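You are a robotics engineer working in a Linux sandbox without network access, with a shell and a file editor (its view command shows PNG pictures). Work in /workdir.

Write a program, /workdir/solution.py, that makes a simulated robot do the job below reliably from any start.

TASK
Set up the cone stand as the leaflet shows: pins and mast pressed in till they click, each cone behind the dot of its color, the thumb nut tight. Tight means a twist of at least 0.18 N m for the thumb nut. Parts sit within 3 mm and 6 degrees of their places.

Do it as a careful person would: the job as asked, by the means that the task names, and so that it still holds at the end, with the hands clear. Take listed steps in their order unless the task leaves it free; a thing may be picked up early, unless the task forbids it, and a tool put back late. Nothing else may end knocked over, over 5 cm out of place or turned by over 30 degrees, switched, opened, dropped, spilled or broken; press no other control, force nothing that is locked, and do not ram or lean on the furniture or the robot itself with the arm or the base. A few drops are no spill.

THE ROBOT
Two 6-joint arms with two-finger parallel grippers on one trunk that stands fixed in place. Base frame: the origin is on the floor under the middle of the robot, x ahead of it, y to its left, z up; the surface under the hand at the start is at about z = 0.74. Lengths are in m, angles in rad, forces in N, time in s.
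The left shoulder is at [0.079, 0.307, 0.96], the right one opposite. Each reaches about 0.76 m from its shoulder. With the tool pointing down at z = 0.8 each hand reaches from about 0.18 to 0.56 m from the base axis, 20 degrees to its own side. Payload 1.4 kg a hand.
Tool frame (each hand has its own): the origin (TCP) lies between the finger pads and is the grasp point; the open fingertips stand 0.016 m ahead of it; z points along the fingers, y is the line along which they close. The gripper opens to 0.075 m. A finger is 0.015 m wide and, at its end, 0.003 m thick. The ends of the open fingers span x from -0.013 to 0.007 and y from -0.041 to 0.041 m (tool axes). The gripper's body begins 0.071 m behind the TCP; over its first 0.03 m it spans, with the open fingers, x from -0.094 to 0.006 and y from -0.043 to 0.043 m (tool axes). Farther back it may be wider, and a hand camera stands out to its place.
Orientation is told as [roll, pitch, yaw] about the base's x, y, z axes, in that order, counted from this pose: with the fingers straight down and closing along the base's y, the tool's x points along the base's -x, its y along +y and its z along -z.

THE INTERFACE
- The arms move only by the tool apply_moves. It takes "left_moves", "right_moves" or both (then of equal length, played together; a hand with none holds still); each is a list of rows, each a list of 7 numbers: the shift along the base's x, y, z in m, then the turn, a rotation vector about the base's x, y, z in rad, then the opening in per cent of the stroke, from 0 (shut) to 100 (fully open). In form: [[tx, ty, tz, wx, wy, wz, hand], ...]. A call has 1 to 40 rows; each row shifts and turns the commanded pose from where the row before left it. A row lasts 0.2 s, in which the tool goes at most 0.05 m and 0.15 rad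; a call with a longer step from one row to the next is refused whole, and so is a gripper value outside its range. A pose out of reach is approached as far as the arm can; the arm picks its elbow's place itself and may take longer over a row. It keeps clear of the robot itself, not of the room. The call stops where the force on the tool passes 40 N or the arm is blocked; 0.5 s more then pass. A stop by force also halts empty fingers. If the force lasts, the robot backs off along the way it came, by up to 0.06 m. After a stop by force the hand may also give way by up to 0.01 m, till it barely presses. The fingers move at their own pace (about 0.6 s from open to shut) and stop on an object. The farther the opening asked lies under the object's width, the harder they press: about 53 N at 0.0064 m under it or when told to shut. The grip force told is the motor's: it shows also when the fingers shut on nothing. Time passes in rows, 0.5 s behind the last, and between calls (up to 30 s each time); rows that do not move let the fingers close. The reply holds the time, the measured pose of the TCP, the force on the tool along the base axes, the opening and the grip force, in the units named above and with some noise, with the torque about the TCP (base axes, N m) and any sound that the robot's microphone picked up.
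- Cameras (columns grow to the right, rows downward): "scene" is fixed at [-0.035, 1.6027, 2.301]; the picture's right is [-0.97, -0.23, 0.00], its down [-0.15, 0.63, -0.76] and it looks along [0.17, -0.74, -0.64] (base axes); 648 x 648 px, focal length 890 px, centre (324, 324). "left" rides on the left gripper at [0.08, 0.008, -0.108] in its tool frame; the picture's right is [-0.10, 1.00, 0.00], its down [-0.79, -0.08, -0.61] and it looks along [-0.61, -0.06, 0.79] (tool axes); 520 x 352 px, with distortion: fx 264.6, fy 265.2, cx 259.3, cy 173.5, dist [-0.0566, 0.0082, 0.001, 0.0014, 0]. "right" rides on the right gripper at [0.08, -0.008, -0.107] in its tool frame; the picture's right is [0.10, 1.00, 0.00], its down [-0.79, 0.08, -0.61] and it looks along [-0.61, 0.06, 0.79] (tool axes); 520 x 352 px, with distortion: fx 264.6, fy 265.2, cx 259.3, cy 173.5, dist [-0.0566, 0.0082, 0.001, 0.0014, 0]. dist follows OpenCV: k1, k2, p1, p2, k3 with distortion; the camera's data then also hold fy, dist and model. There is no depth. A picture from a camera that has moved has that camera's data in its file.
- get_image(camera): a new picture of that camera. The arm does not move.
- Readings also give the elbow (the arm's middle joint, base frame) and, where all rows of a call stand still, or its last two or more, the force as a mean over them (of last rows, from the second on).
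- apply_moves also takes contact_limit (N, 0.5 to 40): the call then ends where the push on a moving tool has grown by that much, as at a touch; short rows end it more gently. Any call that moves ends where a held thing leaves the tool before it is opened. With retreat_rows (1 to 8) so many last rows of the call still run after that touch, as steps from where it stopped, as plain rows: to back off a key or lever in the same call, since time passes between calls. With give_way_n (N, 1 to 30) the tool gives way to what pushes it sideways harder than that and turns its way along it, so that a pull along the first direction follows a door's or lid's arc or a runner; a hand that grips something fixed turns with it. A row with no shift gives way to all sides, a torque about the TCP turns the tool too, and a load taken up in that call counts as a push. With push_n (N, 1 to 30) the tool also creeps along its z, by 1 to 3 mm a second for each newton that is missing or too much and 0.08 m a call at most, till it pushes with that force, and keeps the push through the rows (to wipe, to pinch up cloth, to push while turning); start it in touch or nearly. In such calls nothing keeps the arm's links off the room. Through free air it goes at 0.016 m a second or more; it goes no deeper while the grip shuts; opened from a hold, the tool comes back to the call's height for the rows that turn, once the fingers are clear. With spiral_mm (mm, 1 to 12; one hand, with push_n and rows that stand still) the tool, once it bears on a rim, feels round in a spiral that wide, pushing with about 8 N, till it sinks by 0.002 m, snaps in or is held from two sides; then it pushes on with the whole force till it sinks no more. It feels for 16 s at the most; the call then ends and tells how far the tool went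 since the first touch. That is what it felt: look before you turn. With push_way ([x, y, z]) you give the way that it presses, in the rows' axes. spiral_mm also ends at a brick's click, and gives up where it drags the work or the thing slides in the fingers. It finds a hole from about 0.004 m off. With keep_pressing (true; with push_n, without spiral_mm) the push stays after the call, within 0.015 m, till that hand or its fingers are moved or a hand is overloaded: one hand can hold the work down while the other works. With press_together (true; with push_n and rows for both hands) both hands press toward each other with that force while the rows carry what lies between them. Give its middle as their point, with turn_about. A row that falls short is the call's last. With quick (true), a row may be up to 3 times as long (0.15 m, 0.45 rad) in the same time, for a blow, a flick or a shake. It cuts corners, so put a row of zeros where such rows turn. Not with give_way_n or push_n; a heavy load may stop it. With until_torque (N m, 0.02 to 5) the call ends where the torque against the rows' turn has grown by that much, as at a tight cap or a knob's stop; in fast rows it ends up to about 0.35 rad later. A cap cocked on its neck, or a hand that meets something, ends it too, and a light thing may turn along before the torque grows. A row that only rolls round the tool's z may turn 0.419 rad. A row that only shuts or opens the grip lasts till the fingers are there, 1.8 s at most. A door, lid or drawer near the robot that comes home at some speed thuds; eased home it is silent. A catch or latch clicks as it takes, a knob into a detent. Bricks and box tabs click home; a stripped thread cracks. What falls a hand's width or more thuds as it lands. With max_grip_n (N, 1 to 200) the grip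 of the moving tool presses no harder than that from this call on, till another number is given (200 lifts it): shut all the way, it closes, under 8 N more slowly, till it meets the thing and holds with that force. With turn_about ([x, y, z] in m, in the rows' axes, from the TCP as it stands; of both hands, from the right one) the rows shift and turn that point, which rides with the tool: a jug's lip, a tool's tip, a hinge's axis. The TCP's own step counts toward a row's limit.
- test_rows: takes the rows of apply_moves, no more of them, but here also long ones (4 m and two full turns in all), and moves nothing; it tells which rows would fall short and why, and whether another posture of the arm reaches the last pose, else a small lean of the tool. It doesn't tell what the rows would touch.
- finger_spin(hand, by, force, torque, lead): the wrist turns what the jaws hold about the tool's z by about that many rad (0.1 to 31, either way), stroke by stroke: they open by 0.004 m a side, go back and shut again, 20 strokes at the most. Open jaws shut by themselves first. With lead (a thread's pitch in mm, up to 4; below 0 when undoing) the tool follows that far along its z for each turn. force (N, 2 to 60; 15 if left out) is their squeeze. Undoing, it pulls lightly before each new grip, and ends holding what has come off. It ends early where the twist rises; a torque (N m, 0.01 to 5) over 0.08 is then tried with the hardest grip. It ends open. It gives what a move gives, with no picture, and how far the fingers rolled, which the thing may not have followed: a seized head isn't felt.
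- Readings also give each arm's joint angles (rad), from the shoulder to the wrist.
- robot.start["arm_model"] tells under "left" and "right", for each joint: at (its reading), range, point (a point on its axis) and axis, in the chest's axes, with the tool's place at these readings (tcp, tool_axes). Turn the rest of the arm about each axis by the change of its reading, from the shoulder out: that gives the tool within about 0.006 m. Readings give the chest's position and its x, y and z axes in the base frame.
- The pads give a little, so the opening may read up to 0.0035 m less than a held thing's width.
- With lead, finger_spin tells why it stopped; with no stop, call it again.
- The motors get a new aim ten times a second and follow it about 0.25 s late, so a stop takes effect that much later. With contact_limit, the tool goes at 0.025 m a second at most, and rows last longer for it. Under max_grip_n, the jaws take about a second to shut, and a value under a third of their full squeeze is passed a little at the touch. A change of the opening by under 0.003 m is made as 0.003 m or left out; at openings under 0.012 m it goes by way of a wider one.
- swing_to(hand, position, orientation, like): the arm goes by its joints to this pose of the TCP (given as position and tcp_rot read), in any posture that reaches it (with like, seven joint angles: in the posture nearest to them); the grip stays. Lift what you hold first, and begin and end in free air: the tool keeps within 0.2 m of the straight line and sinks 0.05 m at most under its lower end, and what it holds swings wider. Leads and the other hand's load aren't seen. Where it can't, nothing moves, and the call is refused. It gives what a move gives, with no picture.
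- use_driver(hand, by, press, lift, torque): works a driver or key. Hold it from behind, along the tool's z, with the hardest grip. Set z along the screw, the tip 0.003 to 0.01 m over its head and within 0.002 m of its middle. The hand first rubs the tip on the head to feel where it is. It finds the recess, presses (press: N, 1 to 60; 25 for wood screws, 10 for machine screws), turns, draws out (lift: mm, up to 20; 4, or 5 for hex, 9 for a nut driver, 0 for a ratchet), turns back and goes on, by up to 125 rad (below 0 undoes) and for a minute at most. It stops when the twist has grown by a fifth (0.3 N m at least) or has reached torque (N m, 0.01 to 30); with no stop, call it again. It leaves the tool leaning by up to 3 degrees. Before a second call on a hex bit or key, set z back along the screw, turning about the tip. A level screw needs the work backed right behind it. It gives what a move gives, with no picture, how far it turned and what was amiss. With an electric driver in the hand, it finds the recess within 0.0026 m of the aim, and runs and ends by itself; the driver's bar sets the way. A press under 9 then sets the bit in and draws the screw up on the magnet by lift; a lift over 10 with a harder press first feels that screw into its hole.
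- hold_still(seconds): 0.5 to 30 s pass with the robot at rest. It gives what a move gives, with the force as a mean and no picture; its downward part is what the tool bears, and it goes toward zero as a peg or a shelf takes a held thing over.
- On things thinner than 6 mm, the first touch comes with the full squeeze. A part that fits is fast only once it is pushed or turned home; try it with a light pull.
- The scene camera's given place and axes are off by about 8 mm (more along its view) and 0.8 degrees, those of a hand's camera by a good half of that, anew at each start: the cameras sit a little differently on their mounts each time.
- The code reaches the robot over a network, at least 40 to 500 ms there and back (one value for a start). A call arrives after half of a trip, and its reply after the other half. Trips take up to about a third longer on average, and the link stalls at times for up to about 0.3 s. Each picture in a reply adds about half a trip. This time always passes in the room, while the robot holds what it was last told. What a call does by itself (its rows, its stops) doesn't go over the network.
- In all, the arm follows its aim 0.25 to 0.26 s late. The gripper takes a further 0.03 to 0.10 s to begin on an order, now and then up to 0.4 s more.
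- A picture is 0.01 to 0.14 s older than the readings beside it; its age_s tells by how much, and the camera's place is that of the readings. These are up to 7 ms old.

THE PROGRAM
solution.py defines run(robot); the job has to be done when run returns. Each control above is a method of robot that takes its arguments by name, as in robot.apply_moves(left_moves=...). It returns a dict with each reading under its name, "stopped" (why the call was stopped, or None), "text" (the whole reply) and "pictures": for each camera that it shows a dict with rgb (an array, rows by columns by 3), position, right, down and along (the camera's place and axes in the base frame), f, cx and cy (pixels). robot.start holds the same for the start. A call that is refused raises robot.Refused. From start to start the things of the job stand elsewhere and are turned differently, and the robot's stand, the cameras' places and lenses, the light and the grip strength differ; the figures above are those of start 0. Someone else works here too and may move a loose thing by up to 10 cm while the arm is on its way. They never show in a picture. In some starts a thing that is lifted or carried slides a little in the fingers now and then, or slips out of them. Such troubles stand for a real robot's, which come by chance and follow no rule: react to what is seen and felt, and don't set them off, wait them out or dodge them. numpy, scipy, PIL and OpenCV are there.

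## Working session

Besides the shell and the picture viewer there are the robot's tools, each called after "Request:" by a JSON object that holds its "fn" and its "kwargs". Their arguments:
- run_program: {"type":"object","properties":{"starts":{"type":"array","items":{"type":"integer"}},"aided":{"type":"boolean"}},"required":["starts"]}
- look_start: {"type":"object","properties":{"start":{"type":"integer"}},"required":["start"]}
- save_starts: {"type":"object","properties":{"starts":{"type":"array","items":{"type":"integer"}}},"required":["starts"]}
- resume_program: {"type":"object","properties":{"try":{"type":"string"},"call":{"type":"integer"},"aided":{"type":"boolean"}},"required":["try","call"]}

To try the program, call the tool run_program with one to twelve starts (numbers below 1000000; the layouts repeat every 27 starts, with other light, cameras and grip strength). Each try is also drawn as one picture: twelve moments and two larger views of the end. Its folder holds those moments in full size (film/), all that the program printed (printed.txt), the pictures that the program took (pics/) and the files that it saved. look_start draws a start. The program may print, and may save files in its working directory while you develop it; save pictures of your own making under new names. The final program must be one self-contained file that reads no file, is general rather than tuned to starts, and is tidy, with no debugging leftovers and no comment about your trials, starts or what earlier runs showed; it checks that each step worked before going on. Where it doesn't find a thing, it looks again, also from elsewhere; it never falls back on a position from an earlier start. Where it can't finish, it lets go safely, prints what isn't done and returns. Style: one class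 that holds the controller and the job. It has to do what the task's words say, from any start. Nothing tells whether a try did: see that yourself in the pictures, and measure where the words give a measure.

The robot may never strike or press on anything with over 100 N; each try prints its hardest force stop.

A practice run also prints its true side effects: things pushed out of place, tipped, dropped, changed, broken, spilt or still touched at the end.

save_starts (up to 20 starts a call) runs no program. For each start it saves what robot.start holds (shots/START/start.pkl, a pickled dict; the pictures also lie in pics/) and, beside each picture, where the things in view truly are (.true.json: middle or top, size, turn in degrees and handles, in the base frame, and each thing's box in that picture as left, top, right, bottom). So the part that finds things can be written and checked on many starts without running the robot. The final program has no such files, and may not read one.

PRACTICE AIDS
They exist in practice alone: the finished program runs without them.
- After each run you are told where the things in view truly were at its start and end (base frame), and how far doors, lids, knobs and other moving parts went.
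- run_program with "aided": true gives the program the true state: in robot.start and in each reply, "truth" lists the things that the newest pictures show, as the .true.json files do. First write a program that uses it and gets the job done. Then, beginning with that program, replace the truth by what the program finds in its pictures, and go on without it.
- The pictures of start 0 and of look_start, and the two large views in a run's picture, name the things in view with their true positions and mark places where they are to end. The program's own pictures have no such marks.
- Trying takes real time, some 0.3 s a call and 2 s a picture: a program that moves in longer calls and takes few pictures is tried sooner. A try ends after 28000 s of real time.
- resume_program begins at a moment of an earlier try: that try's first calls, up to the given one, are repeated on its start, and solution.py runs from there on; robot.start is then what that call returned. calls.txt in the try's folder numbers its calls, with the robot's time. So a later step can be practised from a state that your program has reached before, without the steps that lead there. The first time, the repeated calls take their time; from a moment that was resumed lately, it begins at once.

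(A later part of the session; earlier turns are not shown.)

```bash
cd /workdir; cat src/a_geo.py src/b_vis.py
```

```text
"""Sets up the cone stand: pins, holders, cones, mast, guide bar and thumb nut.

The arms' readings are off by millimetres and degrees, so the hand cameras do the measuring.
Each camera is first tied to its fingers, then both arms are calibrated on the stand's base, and
every part is found by fitting its outline to the edges in a picture.  Poses are 4 x 4 matrices.
"""
import functools
import itertools
import math
from types import SimpleNamespace as Record

import cv2
import numpy as np
from scipy.linalg import block_diag
from scipy.ndimage import distance_transform_edt
from scipy.spatial.transform import Rotation

MM = 0.001
DEG = math.pi / 180
UP = np.array([0.0, 0.0, 1.0])
TABLE, TRAY = 0.74, 0.748

# ------------------------------------------------------------------------------------ poses


def turn(vector):
    """Rotation matrix of a rotation vector."""
    return cv2.Rodrigues(np.asarray(vector, float))[0]


def turn_of(matrix):
    """Rotation vector of a rotation matrix."""
    return Rotation.from_matrix(matrix[:3, :3]).as_rotvec()


def pose(position=(0, 0, 0), rotation=np.eye(3)):
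    result = np.eye(4)
    result[:3, :3], result[:3, 3] = rotation, position
    return result


def shift(x=0.0, y=0.0, z=0.0):
    return pose((x, y, z))


def spin(angle):
    return pose(rotation=turn(UP * angle))


def nudge(step):
    """Pose of a six-vector: a shift and a rotation vector."""
    return pose(step[:3], turn(step[3:]))


def gap(start, end):
    """The six-vector that leads from one pose to another, in the first one's axes."""
    between = inverse(start) @ end
    return np.r_[between[:3, 3], turn_of(between)]


def inverse(frame):
    return pose(-frame[:3, 3] @ frame[:3, :3], frame[:3, :3].T)


def carry(frame, points):
    return np.asarray(points) @ frame[:3, :3].T + frame[:3, 3]


def place_of(frame):
    return frame[:3, 3]


def heading(frame):
    return math.atan2(frame[1, 0], frame[0, 0])


def tilt_of(frame):
    return math.acos(min(1.0, frame[2, 2]))


def wrap(angle, period=2 * math.pi):
    return (angle + period / 2) % period - period / 2


def norm(vectors):
    return np.linalg.norm(vectors, axis=-1)


def unit(vectors):
    return vectors / (norm(vectors)[..., None] + 1e-12)


def skew(v):
    return np.array([[0, -v[2], v[1]], [v[2], 0, -v[0]], [-v[1], v[0], 0]])


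def transport(frame):
    """Matrix that turns a six-vector in a frame's axes into one in its parent's axes."""
    rotation = frame[:3, :3]
    return np.block([[rotation, skew(frame[:3, 3]) @ rotation], [np.zeros((3, 3)), rotation]])


def spread(*sigmas):
    return np.diag(np.square(sigmas))


FINGERS_DOWN = np.diag([-1.0, 1.0, -1.0])


def hand_pose(position, yaw, lean):
    """Tool pose that faces along yaw, with the fingers leaning forward from straight down."""
    return pose(position, turn(UP * yaw) @ turn([0, -lean, 0]) @ FINGERS_DOWN)


# -------------------------------------------------------------------------------------- arm

SHOULDER_OUT, UPPER_ARM, FOREARM, WRIST = 0.02, 0.264, (0.245, 0.06), 0.074
WRIST_TO_TOOL = np.array([0.044, 0.0, 0.1663])
TOOL_AXES = np.array([[0, 0, 1.0], [0, 1, 0], [-1, 0, 0]])
JOINT_LOW = np.array([-2.0, -1.535, 0.035, -1.535, 0.035, -2.059])
JOINT_HIGH = np.array([2.0, 2.059, 3.054, 1.535, 3.106, 2.059])
JOINT_LAG = np.array([6, 13, 10, 10, 10, 8]) * 1e-3   # how far friction keeps each joint behind
JOINT_STIFFNESS = np.array([80, 80, 80, 10, 10, 10.0])
ARM_ERRORS = np.r_[[0.03] * 6, [0.002] * 3, [0.004] * 3, [0.04] * 3]


def shoulder(side):
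    """Where the first joint's axis is; side is 1 for the right arm and -1 for the left."""
    return np.array([0.06, -0.3 * side, 0.96])


def forward(side, q):
    """Tool pose, joint places and joint axes for six joint angles."""
    first = turn((0, 0, side * q[0]))
    upper = first @ turn((0, q[1], 0))
    fore = upper @ turn((0, q[2] - math.pi / 2, 0))
    wrist = fore @ turn((0, q[3], 0))
    swung = wrist @ turn((0, 0, side * (math.pi / 2 - q[4])))
    tool = swung @ turn((side * q[5], 0, 0)) @ TOOL_AXES
    places = np.cumsum([shoulder(side), SHOULDER_OUT * first[:, 0], UPPER_ARM * upper[:, 2],
                        fore @ (FOREARM[0], 0, FOREARM[1]), WRIST * wrist[:, 0], 0 * UP], axis=0)
    axes = np.array([side * UP, *[first[:, 1]] * 3, -side * wrist[:, 2], side * swung[:, 0]])
    return pose(places[5] + tool @ WRIST_TO_TOOL, tool), places, axes


def backward(side, tool):
    """Joint angles for a tool pose, or None if it is too far."""
    wrist = carry(tool, -WRIST_TO_TOOL) - shoulder(side)
    swing = math.atan2(wrist[1], wrist[0])
    m = turn((0, 0, -swing)) @ tool[:3, :3] @ TOOL_AXES.T
    pitch = math.atan2(-m[2, 0], m[0, 0])
    out = math.hypot(wrist[0], wrist[1]) - SHOULDER_OUT - WRIST * math.cos(pitch)
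    up = wrist[2] + WRIST * math.sin(pitch)
    fore = math.hypot(*FOREARM)
    cosine = (out * out + up * up - UPPER_ARM ** 2 - fore ** 2) / (2 * UPPER_ARM * fore)
    if abs(cosine) > 1:
        return None
    bend = math.acos(cosine)
    q2 = math.atan2(out, up) - math.atan2(fore * math.sin(bend), UPPER_ARM + fore * cosine)
    q3 = bend + math.atan2(FOREARM[1], FOREARM[0])
    return np.array([side * swing, q2, q3, pitch - q2 - q3 + math.pi / 2,
                     math.pi / 2 - side * math.asin(max(-1.0, min(1.0, m[1, 0]))),
                     side * math.atan2(-m[1, 2], m[1, 1])])


def joint_room(q):
    """How far the joints are from their ends and the elbow from being stretched."""
    if q is None:
        return -1.0
    return min((q - JOINT_LOW).min(), (JOINT_HIGH - q).min(), (q[2] - 0.4) / 3)


def lead_for(side, q, point, force):
    """How far the command must lead the soft joints for them to put a force on a point."""
    _, places, axes = forward(side, q)
    return (np.cross(point - places, force) * axes).sum(1) / JOINT_STIFFNESS


def weight_torques(q):
    """Rough torque of the arm's own weight on the shoulder, elbow and wrist."""
    fore = q[1] + q[2] - math.pi / 2
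    wrist = 1.6 * math.cos(fore + q[3])
    elbow = wrist + 4.5 * math.cos(fore - 0.24)
    return np.array([elbow + 7.6 * math.sin(q[1]), elbow, wrist])


def joint_errors(errors, q):
    """True minus read joint angles.  errors: six offsets, three sags, the tool's six-vector."""
    return errors[:6] + np.r_[0, errors[6:9] * weight_torques(q), 0, 0]


def true_tool(side, errors, q):
    return forward(side, q + joint_errors(errors, q))[0] @ nudge(errors[9:])


def read_joints(side, errors, tool):
    """The joint readings at which the tool truly has this pose, or None."""
    true = backward(side, tool @ inverse(nudge(errors[9:])))
    if true is None:
        return None
    return true - joint_errors(errors, true - errors[:6])


# -------------------------------------------------------------------------------- clearance

FINGER_BALLS = 24


@functools.lru_cache(64)
def hand_balls(opening):
    """Balls (x, y, z, radius) in the tool frame that fill the fingers, gripper and camera."""
    finger = [(4, 1.5, 13, 3), (-4, 1.5, 13, 3), (3, 3, 0, 4), (-12, 3, 0, 4), (2, 5, -15, 6),
              (-25, 5, -15, 6), (-2, 9, -35, 10), (-22, 9, -35, 10), (-40, 7, -35, 8),
              (-6, 14, -58, 15), (-32, 14, -58, 15), (-58, 12, -58, 14)]
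    balls = [(x, s * (y + opening / MM / 2), z, r) for x, y, z, r in finger for s in (-1, 1)]
    balls += [(x, y, -85, 20) for x in (-12, -44, -76) for y in (-28, 0, 28)]
    balls += [(-44, 0, -125, 35), (-44, 0, -165, 38), (-95, 0, -165, 35)]
    balls += [(x, 0, -118, 9) for x in (0, 20, 40, 60)] + [(88, 0, -118, 19)]
    return np.array(balls) * MM


def block(frame, half_x, half_y, radius, low, high):
    """An upright obstacle with a rounded rectangle as its footprint."""
    return [*frame[:2, 3], heading(frame), half_x, half_y, radius, low, high]


def floor(height):
    return block(shift(0.6), 0.45, 1.2, 0.0, 0.6, height)


def clearance(balls, blocks):
    """Least distance from any of the balls to any of the blocks."""
    x, y, yaw, half_x, half_y, radius, low, high = np.asarray(blocks).T
    dx, dy, z = balls[:, :1] - x, balls[:, 1:2] - y, balls[:, 2:3]
    along = np.maximum(abs(dx * np.cos(yaw) + dy * np.sin(yaw)) - half_x, 0)
    across = np.maximum(abs(dy * np.cos(yaw) - dx * np.sin(yaw)) - half_y, 0)
    beside, above = np.hypot(along, across) - radius, np.maximum(low - z, z - high)
    outside = np.hypot(np.maximum(beside, 0), np.maximum(above, 0))
    return (outside + np.minimum(np.maximum(beside, above), 0) - balls[:, 3:]).min()



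def apart(balls, others):
    """Least distance between two sets of balls."""
    return (norm(balls[:, None, :3] - others[:, :3]) - balls[:, 3:] - others[:, 3]).min()


def limb_balls(side, q):
    """Balls along the forearm and the hand, as wide as the robot keeps its arms apart."""
    flange, places, _ = forward(side, q)
    line = [*np.linspace(places[2], places[3], 7), *np.linspace(places[4], carry(flange, (-0.044, 0, -0.09)), 4)]
    return np.c_[line, np.full(len(line), 0.075)]

# --------------------------------------------------------------------------------- pictures

def make_shot(picture, camera):
    """A picture with its lens, the camera's pose and the layers that the edge search uses."""
    rgb = np.ascontiguousarray(picture['rgb'])
    smooth = cv2.GaussianBlur(rgb.astype(np.float32), (0, 0), 0.8)
    logs = cv2.GaussianBlur(np.log(smooth + 15), (0, 0), 1.0)
    return Record(rgb=rgb, smooth=smooth, camera=camera, hidden=np.zeros(rgb.shape[:2], np.uint8),
                  slope_u=cv2.Sobel(logs, -1, 1, 0) / 8, slope_v=cv2.Sobel(logs, -1, 0, 1) / 8,
                  focal=np.array([picture['f'], picture.get('fy', picture['f'])]),
                  centre=np.array([picture['cx'], picture['cy']]),
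                  lens=np.array(picture.get('dist', np.zeros(5)), float))


def project(shot, points):
    """Pixels of points; those far outside the view all land outside the picture."""
    local = carry(inverse(shot.camera), points)
    flat = np.clip(local[..., :2] / np.maximum(local[..., 2:], 1e-3), -1.6, 1.6)
    x, y = flat[..., 0], flat[..., 1]
    k1, k2, p1, p2, k3 = shot.lens
    r = x * x + y * y
    gain = 1 + r * (k1 + r * (k2 + r * k3))
    bent = np.stack([x * gain + 2 * p1 * x * y + p2 * (r + 2 * x * x),
                     y * gain + 2 * p2 * x * y + p1 * (r + 2 * y * y)], -1)
    return bent * shot.focal + shot.centre


def rays(shot, pixels):
    matrix = np.array([[shot.focal[0], 0, shot.centre[0]], [0, shot.focal[1], shot.centre[1]],
                       [0, 0, 1]])
    flat = cv2.undistortPoints(np.reshape(pixels, (-1, 1, 2)).astype(float), matrix, shot.lens)
    return np.c_[flat[:, 0], np.ones(len(flat))] @ shot.camera[:3, :3].T


def on_level(shot, pixels, height):
    """Where the rays of pixels meet a level plane."""
    way, eye = rays(shot, pixels), place_of(shot.camera)
    return eye + way * (height - eye[2]) / np.minimum(way[:, 2:], -1e-3)


def sample(layer, pixels):
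    grid = np.float32(pixels).reshape(-1, pixels.shape[-2], 2)
    values = cv2.remap(layer, grid, None, cv2.INTER_LINEAR)
    return values.reshape(pixels.shape[:-1] + layer.shape[2:])


def in_view(shot, pixels, hidden=None):
    hidden = shot.hidden if hidden is None else hidden
    size = np.array(hidden.shape[::-1])
    index = np.clip(np.round(pixels), 0, size - 1).astype(int)
    inside = ((pixels > 3) & (pixels < size - 4)).all(-1)
    return inside & (hidden[index[..., 1], index[..., 0]] == 0)


def cover(mask, shot, points, border=2):
    """Marks the convex hull of points in a mask."""
    hull = cv2.convexHull(np.int32(np.round(project(shot, points))))
    cv2.fillConvexPoly(mask, hull, 1)
    cv2.polylines(mask, [hull], True, 1, 2 * border + 1)


# An outline is an array of rows (point, tangent, shade).  Seen from the camera, it runs
# counterclockwise round what it bounds; shade is 1 where that is darker than its surround,
# -1 where it is lighter and 0 where it may be either.

def line(start, end, count, shade=0):
    start, end = np.array(start, float), np.array(end, float)
    steps = (np.arange(count)[:, None] + 1) / (count + 1)
    return np.c_[start + steps * (end - start), np.tile([*unit(end - start), shade], (count, 1))]


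def arc(centre, radius, count, shade=0, middle=0.0, half=math.pi):
    angles = middle + half * (2 * np.arange(count) + 1 - count) / count
    out = np.c_[np.cos(angles), np.sin(angles), np.zeros(count)]
    return np.c_[centre + radius * out, np.cross(UP, out), np.full(count, shade)]


def frame_lines(centre, half_x, half_y, counts, shade=0):
    corners = centre + np.array([[1, -1, 0], [1, 1, 0], [-1, 1, 0], [-1, -1, 0]]) * (half_x, half_y, 0)
    return np.vstack([line(corners[i], corners[(i + 1) % 4], counts[i % 2], shade) for i in range(4)])


def trace(shot, frame, outline):
    """Points, pixels, outward normals and shades of an outline at a pose."""
    rows = outline(carry(inverse(frame), place_of(shot.camera)))
    points = carry(frame, rows[:, :3])
    pixels = project(shot, points)
    along = unit(project(shot, points + 1e-4 * rows[:, 3:6] @ frame[:3, :3].T) - pixels)
    return points, pixels, np.c_[-along[:, 1], along[:, 0]], rows[:, 6]


def edge_strength(shot, pixels, normals, shades):
    """0 to 1: how clearly an edge of the right direction and shade lies at each pixel."""
    du, dv = sample(shot.slope_u, pixels), sample(shot.slope_v, pixels)
    across = du * normals[:, :1] + dv * normals[:, 1:]
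    along = dv * normals[:, :1] - du * normals[:, 1:]
    right_way = across.sum(-1) * shades >= 0
    return np.clip((norm(across) - 0.7 * norm(along)) * right_way / 0.08, 0, 1)


def best_shift(views, frames, outline, offsets):
    """The pose, among all shifted by the offsets, whose outline lies best on edges in the views."""
    def scores(frame, shot, hidden):
        points, _, normals, shades = trace(shot, frame, outline)
        pixels = project(shot, points + offsets[:, None])
        seen = in_view(shot, pixels, hidden)
        return (edge_strength(shot, pixels, normals, shades) * seen).sum(1) / (
            0.7 * seen.sum(1) + 0.3 * seen.sum(1).max() + 1)

    table = np.array([sum(scores(frame, *view) for view in views) for frame in frames])
    row, column = np.unravel_index(table.argmax(), table.shape)
    return pose(offsets[column]) @ frames[row]


def grid(step, *reaches):
    axes = [np.arange(-round(reach / step), round(reach / step) + 1) * step for reach in reaches]
    return np.stack(np.meshgrid(*axes), -1).reshape(-1, len(reaches))


def find_edges(shot, pixels, normals, shades, reach):
    """Offset along each normal of the strongest edge within reach, and its contrast."""
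    steps = np.arange(-reach - 1, reach + 1.01, 0.5)
    profile = sample(shot.smooth, pixels[:, None] + steps[:, None] * normals[:, None])
    rise = profile[:, 2:] - profile[:, :-2]
    height = norm(rise) * (rise.sum(-1) * shades[:, None] >= 0)
    steps = steps[1:-1]
    peak = (height[:, 1:-1] >= height[:, :-2]) & (height[:, 1:-1] >= height[:, 2:])
    best = (peak * height[:, 1:-1] / (1 + (steps[1:-1] / reach) ** 2)).argmax(1)
    rows = np.arange(len(pixels))
    before, top, after = height[rows, best], height[rows, best + 1], height[rows, best + 2]
    offsets = steps[best + 1] + 0.25 * (before - after) / np.minimum(before - 2 * top + after, -1e-6)
    found = peak[rows, best]
    return np.where(found, offsets, 0), found * top / (profile[rows, best + 2].mean(-1) + 15)


def fit_outline(views, outline, start, prior, doubt, reaches=(4, 3, 2, 2)):
    """Moves a pose till its outline lies on the edges in the views, which are (shot, hidden mask) pairs.

    prior and doubt are what was known before: a pose and a covariance in that pose's axes.  Light
    and blur make things look a little wider or slimmer, so this swell is fitted along with the pose.
    Returns the pose, its covariance, and the number and the share of points that found an edge.
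    """
    frame, swell, known = start, 0.0, block_diag(np.linalg.inv(doubt), 1 / 0.6 ** 2)
    for reach in reaches:
        marks = []
        for shot, hidden in views:
            points, pixels, normals, shades = trace(shot, frame, outline)
            offsets, contrast = find_edges(shot, pixels, normals, shades, reach)
            seen = in_view(shot, pixels, hidden)
            marks.append((shot, carry(inverse(frame), points)[seen], normals[seen],
                          (pixels + offsets[:, None] * normals)[seen], contrast[seen]))

        def misses(at):
            return swell + np.concatenate([((project(shot, carry(at, local)) - goal) * normals).sum(1)
                                           for shot, local, normals, goal, _ in marks])

        trust = np.clip((np.concatenate([mark[4] for mark in marks]) - 0.03) / 0.12, 0, 1)
        for _ in range(3):
            miss = misses(frame)
            slopes = np.array([(misses(frame @ nudge(1e-5 * axis)) - miss) / 1e-5 for axis in np.eye(6)]
                              + [np.ones(len(miss))])
            weights = trust / (1 + (3 * miss / reach) ** 2) ** 2 / 0.6 ** 2
            information = known + (slopes * weights) @ slopes.T
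            step = -np.linalg.solve(information, (slopes * weights) @ miss + known @ np.r_[gap(prior, frame), swell])
            frame, swell = frame @ nudge(step[:6]), swell + step[6]
    hits = int(((abs(misses(frame)) < 0.8) & (trust > 0.15)).sum())
    return Record(frame=frame, doubt=np.linalg.inv(information)[:6, :6], hits=hits,
                  share=hits / max(len(trust), 1))


# ---------------------------------------------------------------------------------- gripper

# The open fingers' outline as the left camera sees it (mm, tool frame); the right is its mirror.
FINGER_CORNERS = np.array([
    (7.5, -66.3, -63.7), (7.0, -45.0, -11.6), (7.0, -40.2, 15.8), (6.0, -37.9, 16.3),
    (-6.0, -37.4, 15.0), (-60.5, -39.7, -52.4), (-67.2, 41.2, -46.7), (-6.0, 37.4, 14.3),
    (5.6, 37.9, 16.9), (6.9, 40.2, 16.1), (7.2, 45.0, -11.9), (7.2, 62.4, -53.4),
    (8.5, 2.8, -64.3), (7.9, 27.5, -63.9)]) * MM
FINGER_EDGES = [(0, 1, 10), (1, 2, 6), (2, 3, 2), (3, 4, 3), (4, 5, 14), (6, 7, 14), (7, 8, 3),
                (8, 9, 2), (9, 10, 6), (10, 11, 10), (12, 13, 6)]
STROKE = 0.075


def finger_outline(side):
    corners = FINGER_CORNERS * (1, -side, 1)
    rows = np.vstack([line(corners[a], corners[b], count, 1) for a, b, count in FINGER_EDGES])
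    rows[:, 3:6] *= side
    return lambda eye: rows


def gripper_pieces(opening):
    """Corners of convex pieces that together fill the gripper, in the tool frame."""
    tip = [(7, 0, 16.5), (7, 3, 16.5), (-6, 0, 15.5), (-6, 3, 15.5)]
    knee = [(7.5, 0, -12), (7.5, 8, -12), (-30, 0, -12), (-30, 5, -12)]
    root = [(8, 2, -53), (8, 28, -53), (8, 2, -75), (8, 30, -75), (-75, 2, -60), (-75, 30, -75)]
    pieces = [(np.array(piece) * MM + (0, opening / 2, 0)) * (1, s, 1)
              for piece in (tip + knee, knee + root) for s in (-1, 1)]
    wide = max(0.05, opening / 2 + 0.03)
    return pieces + [np.array([(x, y, z) for x in (0.009, -0.09) for y in (-wide, wide)
                               for z in (-0.062, -0.1)])]


# ------------------------------------------------------------------------------------- base
# Its frame lies on the table under its middle; x points away from the row of dots.

BASE_HALF = (0.066, 0.146)
BASE_TOP, SOCKET_TOP = 0.021, 0.045
SLOTS = np.array([1.5, 0.5, -0.5, -1.5]) * 0.072
HOLES = np.array([(-0.016, y, BASE_TOP) for y in SLOTS])
DOTS = np.array([(-0.056, y, BASE_TOP) for y in SLOTS])
SOCKET = np.array([0.043, 0.0, SOCKET_TOP])
PLAIN = np.array([(x, y, BASE_TOP) for x in (-0.036, 0.005) for y in np.linspace(-0.13, 0.13, 9)])
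BASE_EDGES = np.vstack([arc(hole, 4 * MM, 16, 1) for hole in HOLES]
                       + [arc(dot, 5.9 * MM, 20, 1) for dot in DOTS]
                       + [frame_lines(SOCKET, 6.3 * MM, 6.3 * MM, (5, 5), 1),
                          frame_lines(SOCKET, 14.9 * MM, 14.9 * MM, (6, 6)),
                          frame_lines(UP * BASE_TOP, *BASE_HALF, (30, 14))])
# How much red, green and blue a spot of each colour takes from the base's cream.
SPOTS = {'yellow': (0.05, 0.25, 0.97), 'green': (0.71, 0.37, 0.59), 'red': (0.2, 0.71, 0.68),
         'blue': (0.79, 0.59, 0.16), 'dark': (0.56, 0.57, 0.6)}


def base_outline(eye):
    return BASE_EDGES


def base_marks(shot):
    """Small spots on a light ground: their pixels, places and colour names."""
    low = shot.smooth.min(2)
    marks = []
    for size in (15, 41):
        kernel = cv2.getStructuringElement(cv2.MORPH_RECT, (size, size))
        ground = cv2.morphologyEx(shot.smooth, cv2.MORPH_CLOSE, kernel)
        spots = np.uint8((low < 0.74 * ground.min(2)) & (shot.hidden == 0))
        count, labels, stats, middles = cv2.connectedComponentsWithStats(spots)
        for index in range(1, count):
            left, top, width, height, area = stats[index]
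            if area < 6 or max(width, height) > 1.3 * size or area < 0.5 * width * height:
                continue
            place = on_level(shot, middles[index], TABLE + BASE_TOP)[0]
            depth = carry(inverse(shot.camera), place)[2]
            if not 4 * MM < max(width, height) * depth / shot.focal[0] < 22 * MM:
                continue
            u, v = np.round(middles[index]).astype(int)
            loss = unit(1 - shot.smooth[v, u] / (ground[v, u] + 1))
            name = min(SPOTS, key=lambda key: norm(loss - SPOTS[key]))
            if all(norm(mark.pixel - middles[index]) > 3 for mark in marks):
                marks.append(Record(pixel=middles[index], place=place, colour=name))
    return marks


def find_base(shot, colours=None):
    """The base's rough pose and its dots' colours from left to right, or None.

    With the colours known, two dots are enough; without them all four have to show.
    """
    marks = base_marks(shot)
    dots = [mark for mark in marks if mark.colour != 'dark']
    if len(dots) < 2:
        return None
    places = np.array([complex(*mark.place[:2]) for mark in marks])
    model = np.array([complex(*point[:2]) for point in (*DOTS, *HOLES)])
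    best = None
    for one in dots:
        for other in dots:
            slots = (0, 3) if colours is None else [colours.index(m.colour) for m in (one, other)]
            if slots[0] >= slots[1]:
                continue
            start, end = complex(*one.place[:2]), complex(*other.place[:2])
            factor = (end - start) / (model[slots[1]] - model[slots[0]])
            if not 0.8 < abs(factor) < 1.25 or abs(np.angle(factor)) > 60 * DEG:
                continue
            apart = abs((start + factor * (model - model[slots[0]]))[:, None] - places)
            match = [marks[row.argmin()] if row.min() < 8 * MM else None for row in apart]
            names = [mark and mark.colour for mark in match[:4]]
            if colours is None and set(names) != set(SPOTS) - {'dark'}:
                continue
            names = colours or names
            pairs = [(point, mark.pixel) for point, mark, name
                     in zip((*DOTS, *HOLES), match, names + ['dark'] * 4) if mark and mark.colour == name]
            if best is None or len(pairs) > len(best[0]):
                middle = start - factor * model[slots[0]]
                best = pairs, shift(middle.real, middle.imag, TABLE) @ spin(np.angle(factor)), names
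    if best is None:
        return None
    pairs, start, names = best
    points, pixels = map(np.array, zip(*pairs))
    frame, known = start, np.linalg.inv(spread(0.05, 0.05, 0.01, 0.04, 0.04, 0.3))
    for _ in range(6):
        miss = (project(shot, carry(frame, points)) - pixels).ravel()
        slopes = np.array([(project(shot, carry(frame @ nudge(1e-5 * axis), points)) - pixels).ravel()
                           - miss for axis in np.eye(6)]) / 1e-5
        frame = frame @ nudge(-np.linalg.solve(known + slopes @ slopes.T,
                                               slopes @ miss + known @ gap(start, frame)))
    return Record(frame=frame, colours=names, marks=len(pairs))
```

```bash
cd /workdir; cat src/c_parts.py
```

```text
# ------------------------------------------------------------------------------------ parts
# A part's frame lies in the middle of its underside, with z up; the bar runs along its y.

# The stacked convex pieces of each kind: half x, half y, lower and upper radius, low, high (mm).
SHAPES = {'pin': [(0, 0, 4, 4, 0, 12), (0, 0, 6, 6, 12, 79), (0, 0, 6, 4, 79, 82)],
          'mast': [(6, 6, 0, 0, 0, 168), (0, 0, 2.8, 2.8, 168, 190)],
          'holder': [(0, 0, 26.5, 26.5, 0, 3.7), (0, 0, 21.2, 17.6, 3.7, 30)],
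          'cone': [(0, 0, 27.3, 20.4, 9, 75), (0, 0, 14.3, 14.3, 75, 86)],
          'bar': [(11, 122, 0, 0, 0, 16)],
          'nut': [(0, 0, 12.9, 12.9, 0, 15)],
          'rack': [(15, 115, 0, 0, 0, 16)],
          'block': [(20, 20, 0, 0, 0, 30)],
          'base': [(66, 146, 0, 0, 0, 21)],
          'socket': [(15, 15, 0, 0, 0, 24)]}
# Circles on a kind's top: y, radius (mm) and shade.
RINGS = {'pin': [(0, 4, -1)], 'holder': [(0, 6.7, 1)], 'cone': [(0, 11.9, 1)], 'nut': [(0, 3.4, 1)],
         'bar': [(y, 5, -1) for y in (-108, -36, 36, 108)] + [(0, 3.3, 1)]}
SHADES = {'holder': 1, 'nut': 1}
SUNK = {('pin', 'rack'): 11.9, ('pin', 'base'): 11.9, ('mast', 'rack'): 30, ('mast', 'base'): 24}
RACK_SEATS = {'pin': [shift(0, y, 0.004) for y in (0.09, 0.03, -0.03, -0.09)], 'mast': [shift(0.08, 0.03)]}


def piece_corners(half_x, half_y, lower, upper, low, high):
    count = 32 if lower else 4
    angles = (np.arange(count) + 0.5) * 2 * math.pi / count
    out = np.c_[np.cos(angles), np.sin(angles)]
    return np.vstack([np.c_[np.sign(out) * (half_x, half_y) + radius * out, np.full(count, z)]
                      for radius, z in ((lower, low), (upper, high))]) * MM


def silhouette(kind):
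    """The outline of a kind: the rim of its pieces as seen from an eye, and its rings."""
    pieces = [piece_corners(*piece) for piece in SHAPES[kind]]
    top = SHAPES[kind][-1][-1] * MM

    def outline(eye):
        ahead = unit(UP * top / 2 - eye)
        across = unit(np.cross(ahead, (0.123, 0.456, 0.789)))
        spacing = norm(UP * top / 2 - eye) / 130

        def flat(points):
            return (points - eye) @ np.c_[np.cross(ahead, across), across] / np.maximum(
                (points - eye) @ ahead, 1e-3)[:, None]

        rims = [piece[cv2.convexHull(np.float32(100 * flat(piece)), returnPoints=False)[:, 0]]
                for piece in pieces]
        rings = [(np.array([0, y * MM, top]), radius * MM, shade) for y, radius, shade in RINGS.get(kind, ())
                 if eye[2] - top > 0.15 * norm(eye)]
        rows = [arc(centre, radius, int(5 * radius / spacing) + 1, shade) for centre, radius, shade in rings]
        for rim in rims:
            edges = np.roll(rim, -1, 0) - rim
            lengths = norm(np.cross(edges, unit(rim - eye)))
            ends = np.cumsum(lengths)
            at = np.arange(spacing / 2, ends[-1], spacing)
            index = np.searchsorted(ends, at)
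            points = rim[index] + edges[index] * (1 - (ends[index] - at) / lengths[index])[:, None]
            free = np.minimum(ends[index] - at, at - ends[index] + lengths[index]) > (
                0.5 * spacing * (len(rim) < 9))
            for centre, radius, _ in rings:
                free &= norm(points - centre) > 1.05 * radius
            for other in rims:
                if other is not rim:
                    walls = unit(np.cross(other - eye, np.roll(other, -1, 0) - eye))
                    free &= ((points - eye) @ walls.T).max(1) > 0.4 * spacing
            rows.append(np.c_[points, unit(edges[index]), np.full(len(at), SHADES.get(kind, 0))][free])
        return np.vstack(rows)

    return outline


def filling(kind):
    """Balls (x, y, z, radius) that fill a kind."""
    balls = []
    for half_x, half_y, radius, _, low, high in SHAPES[kind]:
        size = min(half_x + radius, (high - low) / 2, 12)
        inner = piece_corners(max(half_x - size, 0), 0, max(radius - size, 1e-3), 0, 0, 0)[:32:4] / MM
        balls += [(x, y + along, z, size) for x, y, _ in np.unique(inner.round(1) + 0.0, axis=0)
                  for along in np.linspace(-1, 1, 1 + half_y // 10) * max(half_y - size, 0)
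                  for z in np.linspace(low + size, high - size, max(1, int((high - low) / size / 1.5)))]
    return np.array(balls) * MM


OUTLINES = {kind: silhouette(kind) for kind in SHAPES}
HULLS = {kind: np.vstack([piece_corners(*piece) for piece in SHAPES[kind]]) for kind in SHAPES}
BALLS = {kind: filling(kind) for kind in SHAPES}


class Part:
    """A thing of the job.  It lies loose, sits in a parent or is held by a hand."""

    def __init__(self, kind, colour=None, parent=None, seat=None):
        self.kind, self.colour, self.done = kind, colour, False
        self.frame, self.last = None, (0.4, 0.0, TABLE)    # no frame: it is lost
        self.parent, self.seat = parent, seat              # seat: its pose in the parent's frame
        self.hand, self.grip = None, None                  # grip: its pose in the tool's frame
        self.hold, self.sightings = None, 0                # the grip as a mean over so many sightings


def outline_of(part, sunk=None):
    """A part's outline without what is sunk in its parent."""
    sunk = SUNK.get((part.kind, part.parent and part.parent.kind), -1) * MM if sunk is None else sunk
    return lambda eye: (lambda rows: rows[rows[:, 2] >= sunk])(OUTLINES[part.kind](eye))


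def balls_at(frame, balls):
    return np.c_[carry(frame, balls[:, :3]), balls[:, 3]]


def blocks_of(part):
    if tilt_of(part.frame) > 40 * DEG:
        return [block(shift(x, y), 0, 0, radius, z - radius, z + radius)
                for x, y, z, radius in balls_at(part.frame, BALLS[part.kind])]
    blocks = []
    for half_x, half_y, radius, _, low, high in np.array(SHAPES[part.kind]) * MM:
        middle = part.frame @ shift(z=(low + high) / 2)
        rise = (high - low) / 2 + abs(middle[2, :2]) @ (half_x + radius, half_y + radius)
        blocks.append(block(middle, half_x, half_y, radius, middle[2, 3] - rise, middle[2, 3] + rise))
    return blocks


# ---------------------------------------------------------------------------------- finding

# Against the base's cream: log of red and of blue over green, tolerance, least and most green.
TINTS = {'dark': (-0.04, 0.12, 0.2, 0.0, 0.42), 'wood': (0.27, -0.12, 0.18, 0.1, 0.62),
         'teal': (-0.75, 0.1, 0.35, 0.2, 1.2), 'yellow': (0.24, -1.15, 0.55, 0.2, 1.0),
         'green': (-0.67, -0.44, 0.33, 0.15, 0.9), 'red': (1.15, 0.1, 0.6, 0.05, 0.6),
         'blue': (-0.58, 0.6, 0.33, 0.1, 0.7)}
# For each kind: its tint, and the height, half x, half y and radius of its middle section (mm).
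SECTIONS = {'holder': ('dark', 14, 0, 0, 20), 'nut': ('dark', 11, 0, 0, 11), 'cone': (None, 35, 0, 0, 22),
            'bar': ('teal', 15, 9, 120, 0), 'rack': ('wood', 16, 13, 113, 0)}
CELL = 0.004
CELLS = np.stack(np.meshgrid(np.arange(0.1, 0.86, CELL), np.arange(-0.76, 0.76, CELL), indexing='ij'), -1)


def tint_mask(shot, tint):
    red, blue, tolerance, least, most = TINTS[tint]
    r, g, b = np.moveaxis((shot.smooth + 1) / shot.hand.cream, 2, 0)
    near = np.hypot(np.log(r / g) - red, np.log(b / g) - blue) < tolerance
    return np.float32(near & (g > least) & (g < most))


def likely_places(views, kind, tint, count):
    """Upright poses, best first, where the views agree on a patch of the tint of the kind's size."""
    height, half_x, half_y, radius = np.array(SECTIONS[kind][1:]) * MM
    points = np.dstack([CELLS, np.full(CELLS.shape[:2], TABLE + height)])
    votes, sights = 0, 0
    for shot, hidden in views:
        pixels = project(shot, points)
        weight = in_view(shot, pixels, hidden) / norm(points - place_of(shot.camera)) ** 2
        votes, sights = votes + weight * sample(tint_mask(shot, tint), pixels), sights + weight
    share = np.float32(votes / (sights + 0.3))
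    size = int((half_y + radius) / CELL) + 6
    x, y = np.mgrid[-size:size + 1, -size:size + 1] * CELL
    yaws, scores = np.arange(-90, 90, 4 if half_y else 180) * DEG, []
    for yaw in yaws:
        out = np.hypot(np.maximum(abs(x * math.cos(yaw) + y * math.sin(yaw)) - half_x, 0),
                       np.maximum(abs(y * math.cos(yaw) - x * math.sin(yaw)) - half_y, 0)) - radius
        inside, around = out <= 0, (out > 2 * CELL) & (out < 5 * CELL)
        scores.append(cv2.filter2D(share, -1, inside / inside.sum() - 0.6 * around / around.sum()))
    best, frames = np.max(scores, 0), []
    while len(frames) < count and best.max() > 0.25:
        i, j = np.unravel_index(best.argmax(), best.shape)
        frames.append(shift(*CELLS[i, j], TABLE + 4 * MM) @ spin(yaws[np.argmax([s[i, j] for s in scores])]))
        best[norm(CELLS - CELLS[i, j]) < 1.5 * (half_x + radius)] = 0
    return frames


def sight_of(shot, hidden, outline, frame):
    """How well an outline at a pose shows in a shot: its visible points times their share."""
    if carry(inverse(shot.camera), place_of(frame))[2] < 0.02:
        return 0.0
    seen = in_view(shot, trace(shot, frame, outline)[1], hidden)
    return seen.sum() * seen.mean()


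def match(view, outline, frame, offsets, doubt):
    """Fits an outline in a view, starting at the best of the shifted poses."""
    start = best_shift([view], [frame], outline, offsets)
    fit = fit_outline([view], outline, start, start, doubt, (5, 4, 3, 2, 2))
    fit.camera = view[0].camera
    return fit


def fuse(fits):
    """One pose from fits in several shots, whose cameras are each a little off."""
    fits = sorted(fits, key=lambda fit: -fit.share)
    best, information, pull = fits[0], 0, 0
    for fit in fits:
        if fit.share > 0.7 * best.share and norm(gap(best.frame, fit.frame)[:3]) < 0.02:
            lever = transport(inverse(fit.frame) @ fit.camera)
            weight = np.linalg.inv(4 * fit.doubt + lever @ spread(*[0.002] * 3, *[0.01] * 3) @ lever.T)
            information, pull = information + weight, pull + weight @ gap(best.frame, fit.frame)
    return Record(frame=best.frame @ nudge(np.linalg.solve(information, pull)),
                  share=np.mean([fit.share for fit in fits[:2]]))


def ground_map(views):
    """For each cell, whether it is bare table and whether it is a tray."""
    points = np.dstack([CELLS, np.full(CELLS.shape[:2], TABLE + 2 * MM)])
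    layers = []
    for shot, hidden in views:
        pixels = project(shot, points)
        colour = (sample(shot.smooth, pixels) + 1) / shot.hand.cream
        layers.append(np.ma.array(np.log(colour[..., 0] / colour[..., 2]), mask=~in_view(shot, pixels, hidden)))
    warmth = np.ma.median(np.ma.stack(layers), 0)
    nearest = distance_transform_edt(np.ma.getmaskarray(warmth), return_indices=True)[1]
    warmth = cv2.medianBlur(np.float32(warmth.data[tuple(nearest)]), 5)
    return (warmth > 0.055) & (warmth < 0.22), warmth < -0.14


def on_map(layer, points):
    index = np.clip(np.round((points[:, :2] - CELLS[0, 0]) / CELL), 0, np.array(layer.shape) - 1).astype(int)
    return layer[index[:, 0], index[:, 1]]


def clutter_blocks(known, behind):
    """Blocks along the rims of whatever hides the ground behind a line, such as the leaflet."""
    unknown = cv2.morphologyEx(np.uint8(~known), cv2.MORPH_OPEN, np.ones((9, 9), np.uint8))
    inner = cv2.erode(unknown, np.ones((7, 7), np.uint8))
    rim = (inner > cv2.erode(inner, np.ones((13, 13), np.uint8))) & (CELLS[..., 0] > behind)
    return [block(shift(x, y), 0, 0, 0.02, TABLE, TABLE + 0.17) for x, y in CELLS[::6, ::6][rim[::6, ::6]]
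            if math.hypot(x - 0.06, abs(y) - 0.3) < 0.8]


# ----------------------------------------------------------------------------------- grasps

def grip_spec(height, ahead, width, wide, lift, force, leans, azimuths=range(0, 360, 15), turns=None):
    """How a kind is held.

    The pads' middle lies at a height on it and ahead of the TCP; the fingers open wide, close to
    its width and lift it (all in mm).  The first of the leans is the best.  The hand may face along
    the azimuths in its frame, and it fits its place at the turns (all in degrees).
    """
    return Record(height=height * MM, ahead=ahead * MM, width=width * MM, wide=wide * MM, lift=lift * MM,
                  force=force, leans=leans, azimuths=azimuths, turns=turns or azimuths)


GRIPS = {'pin': grip_spec(62, 0, 11.5, 38, 24, 60, (25, 18, 32, 38, 44, 50)),
         'holder': grip_spec(23.5, 0, 40, 62, 25, 30, (12, 3, 20, 28, 35, 41, 46)),
         'cone': grip_spec(66, 0, 45, 66, 25, 20, (15, 5, 23, 30, 36, 42, 48)),
         'mast': grip_spec(140, 0, 11.5, 38, 40, 60, (18, 10, 25, 31, 37, 43, 49), range(0, 360, 90)),
         'bar': grip_spec(12, 9, 22, 46, 30, 40, (15, 5, 23, 30, 35, 40, 44), (90, 270), (0, 180)),
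         'nut': grip_spec(11.5, 9, 25, 44, 30, 20, (20, 12, 26, 32, 38, 44)),
         'socket': grip_spec(17, 4, 30, 56, 0, 50, (20, 10, 28, 35, 41, 47), (0,))}
HOVER = 0.012
# Where a part is tried, one after the other, against where it should fit: x, y (mm) and yaw (degrees).
PECKS = np.array([(0, 0, 0), (0, 0, 0), (0, 0, 0), (0.9, 0, 1.5), (-0.9, 0, -1.5), (0, 0.9, 3), (0, -0.9, -3),
                  (1.2, 1.2, 0), (-1.2, -1.2, 2), (1.2, -1.2, -2), (-1.2, 1.2, 0)]) * (MM, MM, DEG)


def between_pads(part, grip):
    """A part's pose in the tool's frame after the closing pads have squared and centred it."""
    height = shift(z=GRIPS[part.kind].height)
    point, up = carry(grip, place_of(height)) * (1, 0, 1), unit(grip[:3, 2] * (1, 0, 1))
    across = unit(np.cross(up, grip[:3, 0]))
    if SHAPES[part.kind][0][0]:
        across = max((0, 1, 0), (0, -1, 0), np.cross(up, (0, 1, 0)), np.cross(up, (0, -1, 0)), key=across.dot)
    return pose(point, np.c_[np.cross(across, up), across, up]) @ inverse(height)


def new_place(parent, seat, entry=0, free=0, deep=0, lookouts=0, slack=3, colour=None):
    """Where a part goes: a seat in its parent's frame, or in the robot's for no parent.

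    Counted from its seat up, the part first meets its counterpart at entry, stops sliding freely at
    free, and is safely in below deep.  The other hand watches from so many lookouts while it is
    lined up to within the slack (all in mm).
    """
    return Record(parent=parent, seat=seat, entry=entry * MM, free=free * MM, deep=deep * MM, lookouts=lookouts,
                  slack=slack * MM, colour=colour)


def place_frame(place):
    return place.seat if place.parent is None else place.parent.frame @ place.seat
```

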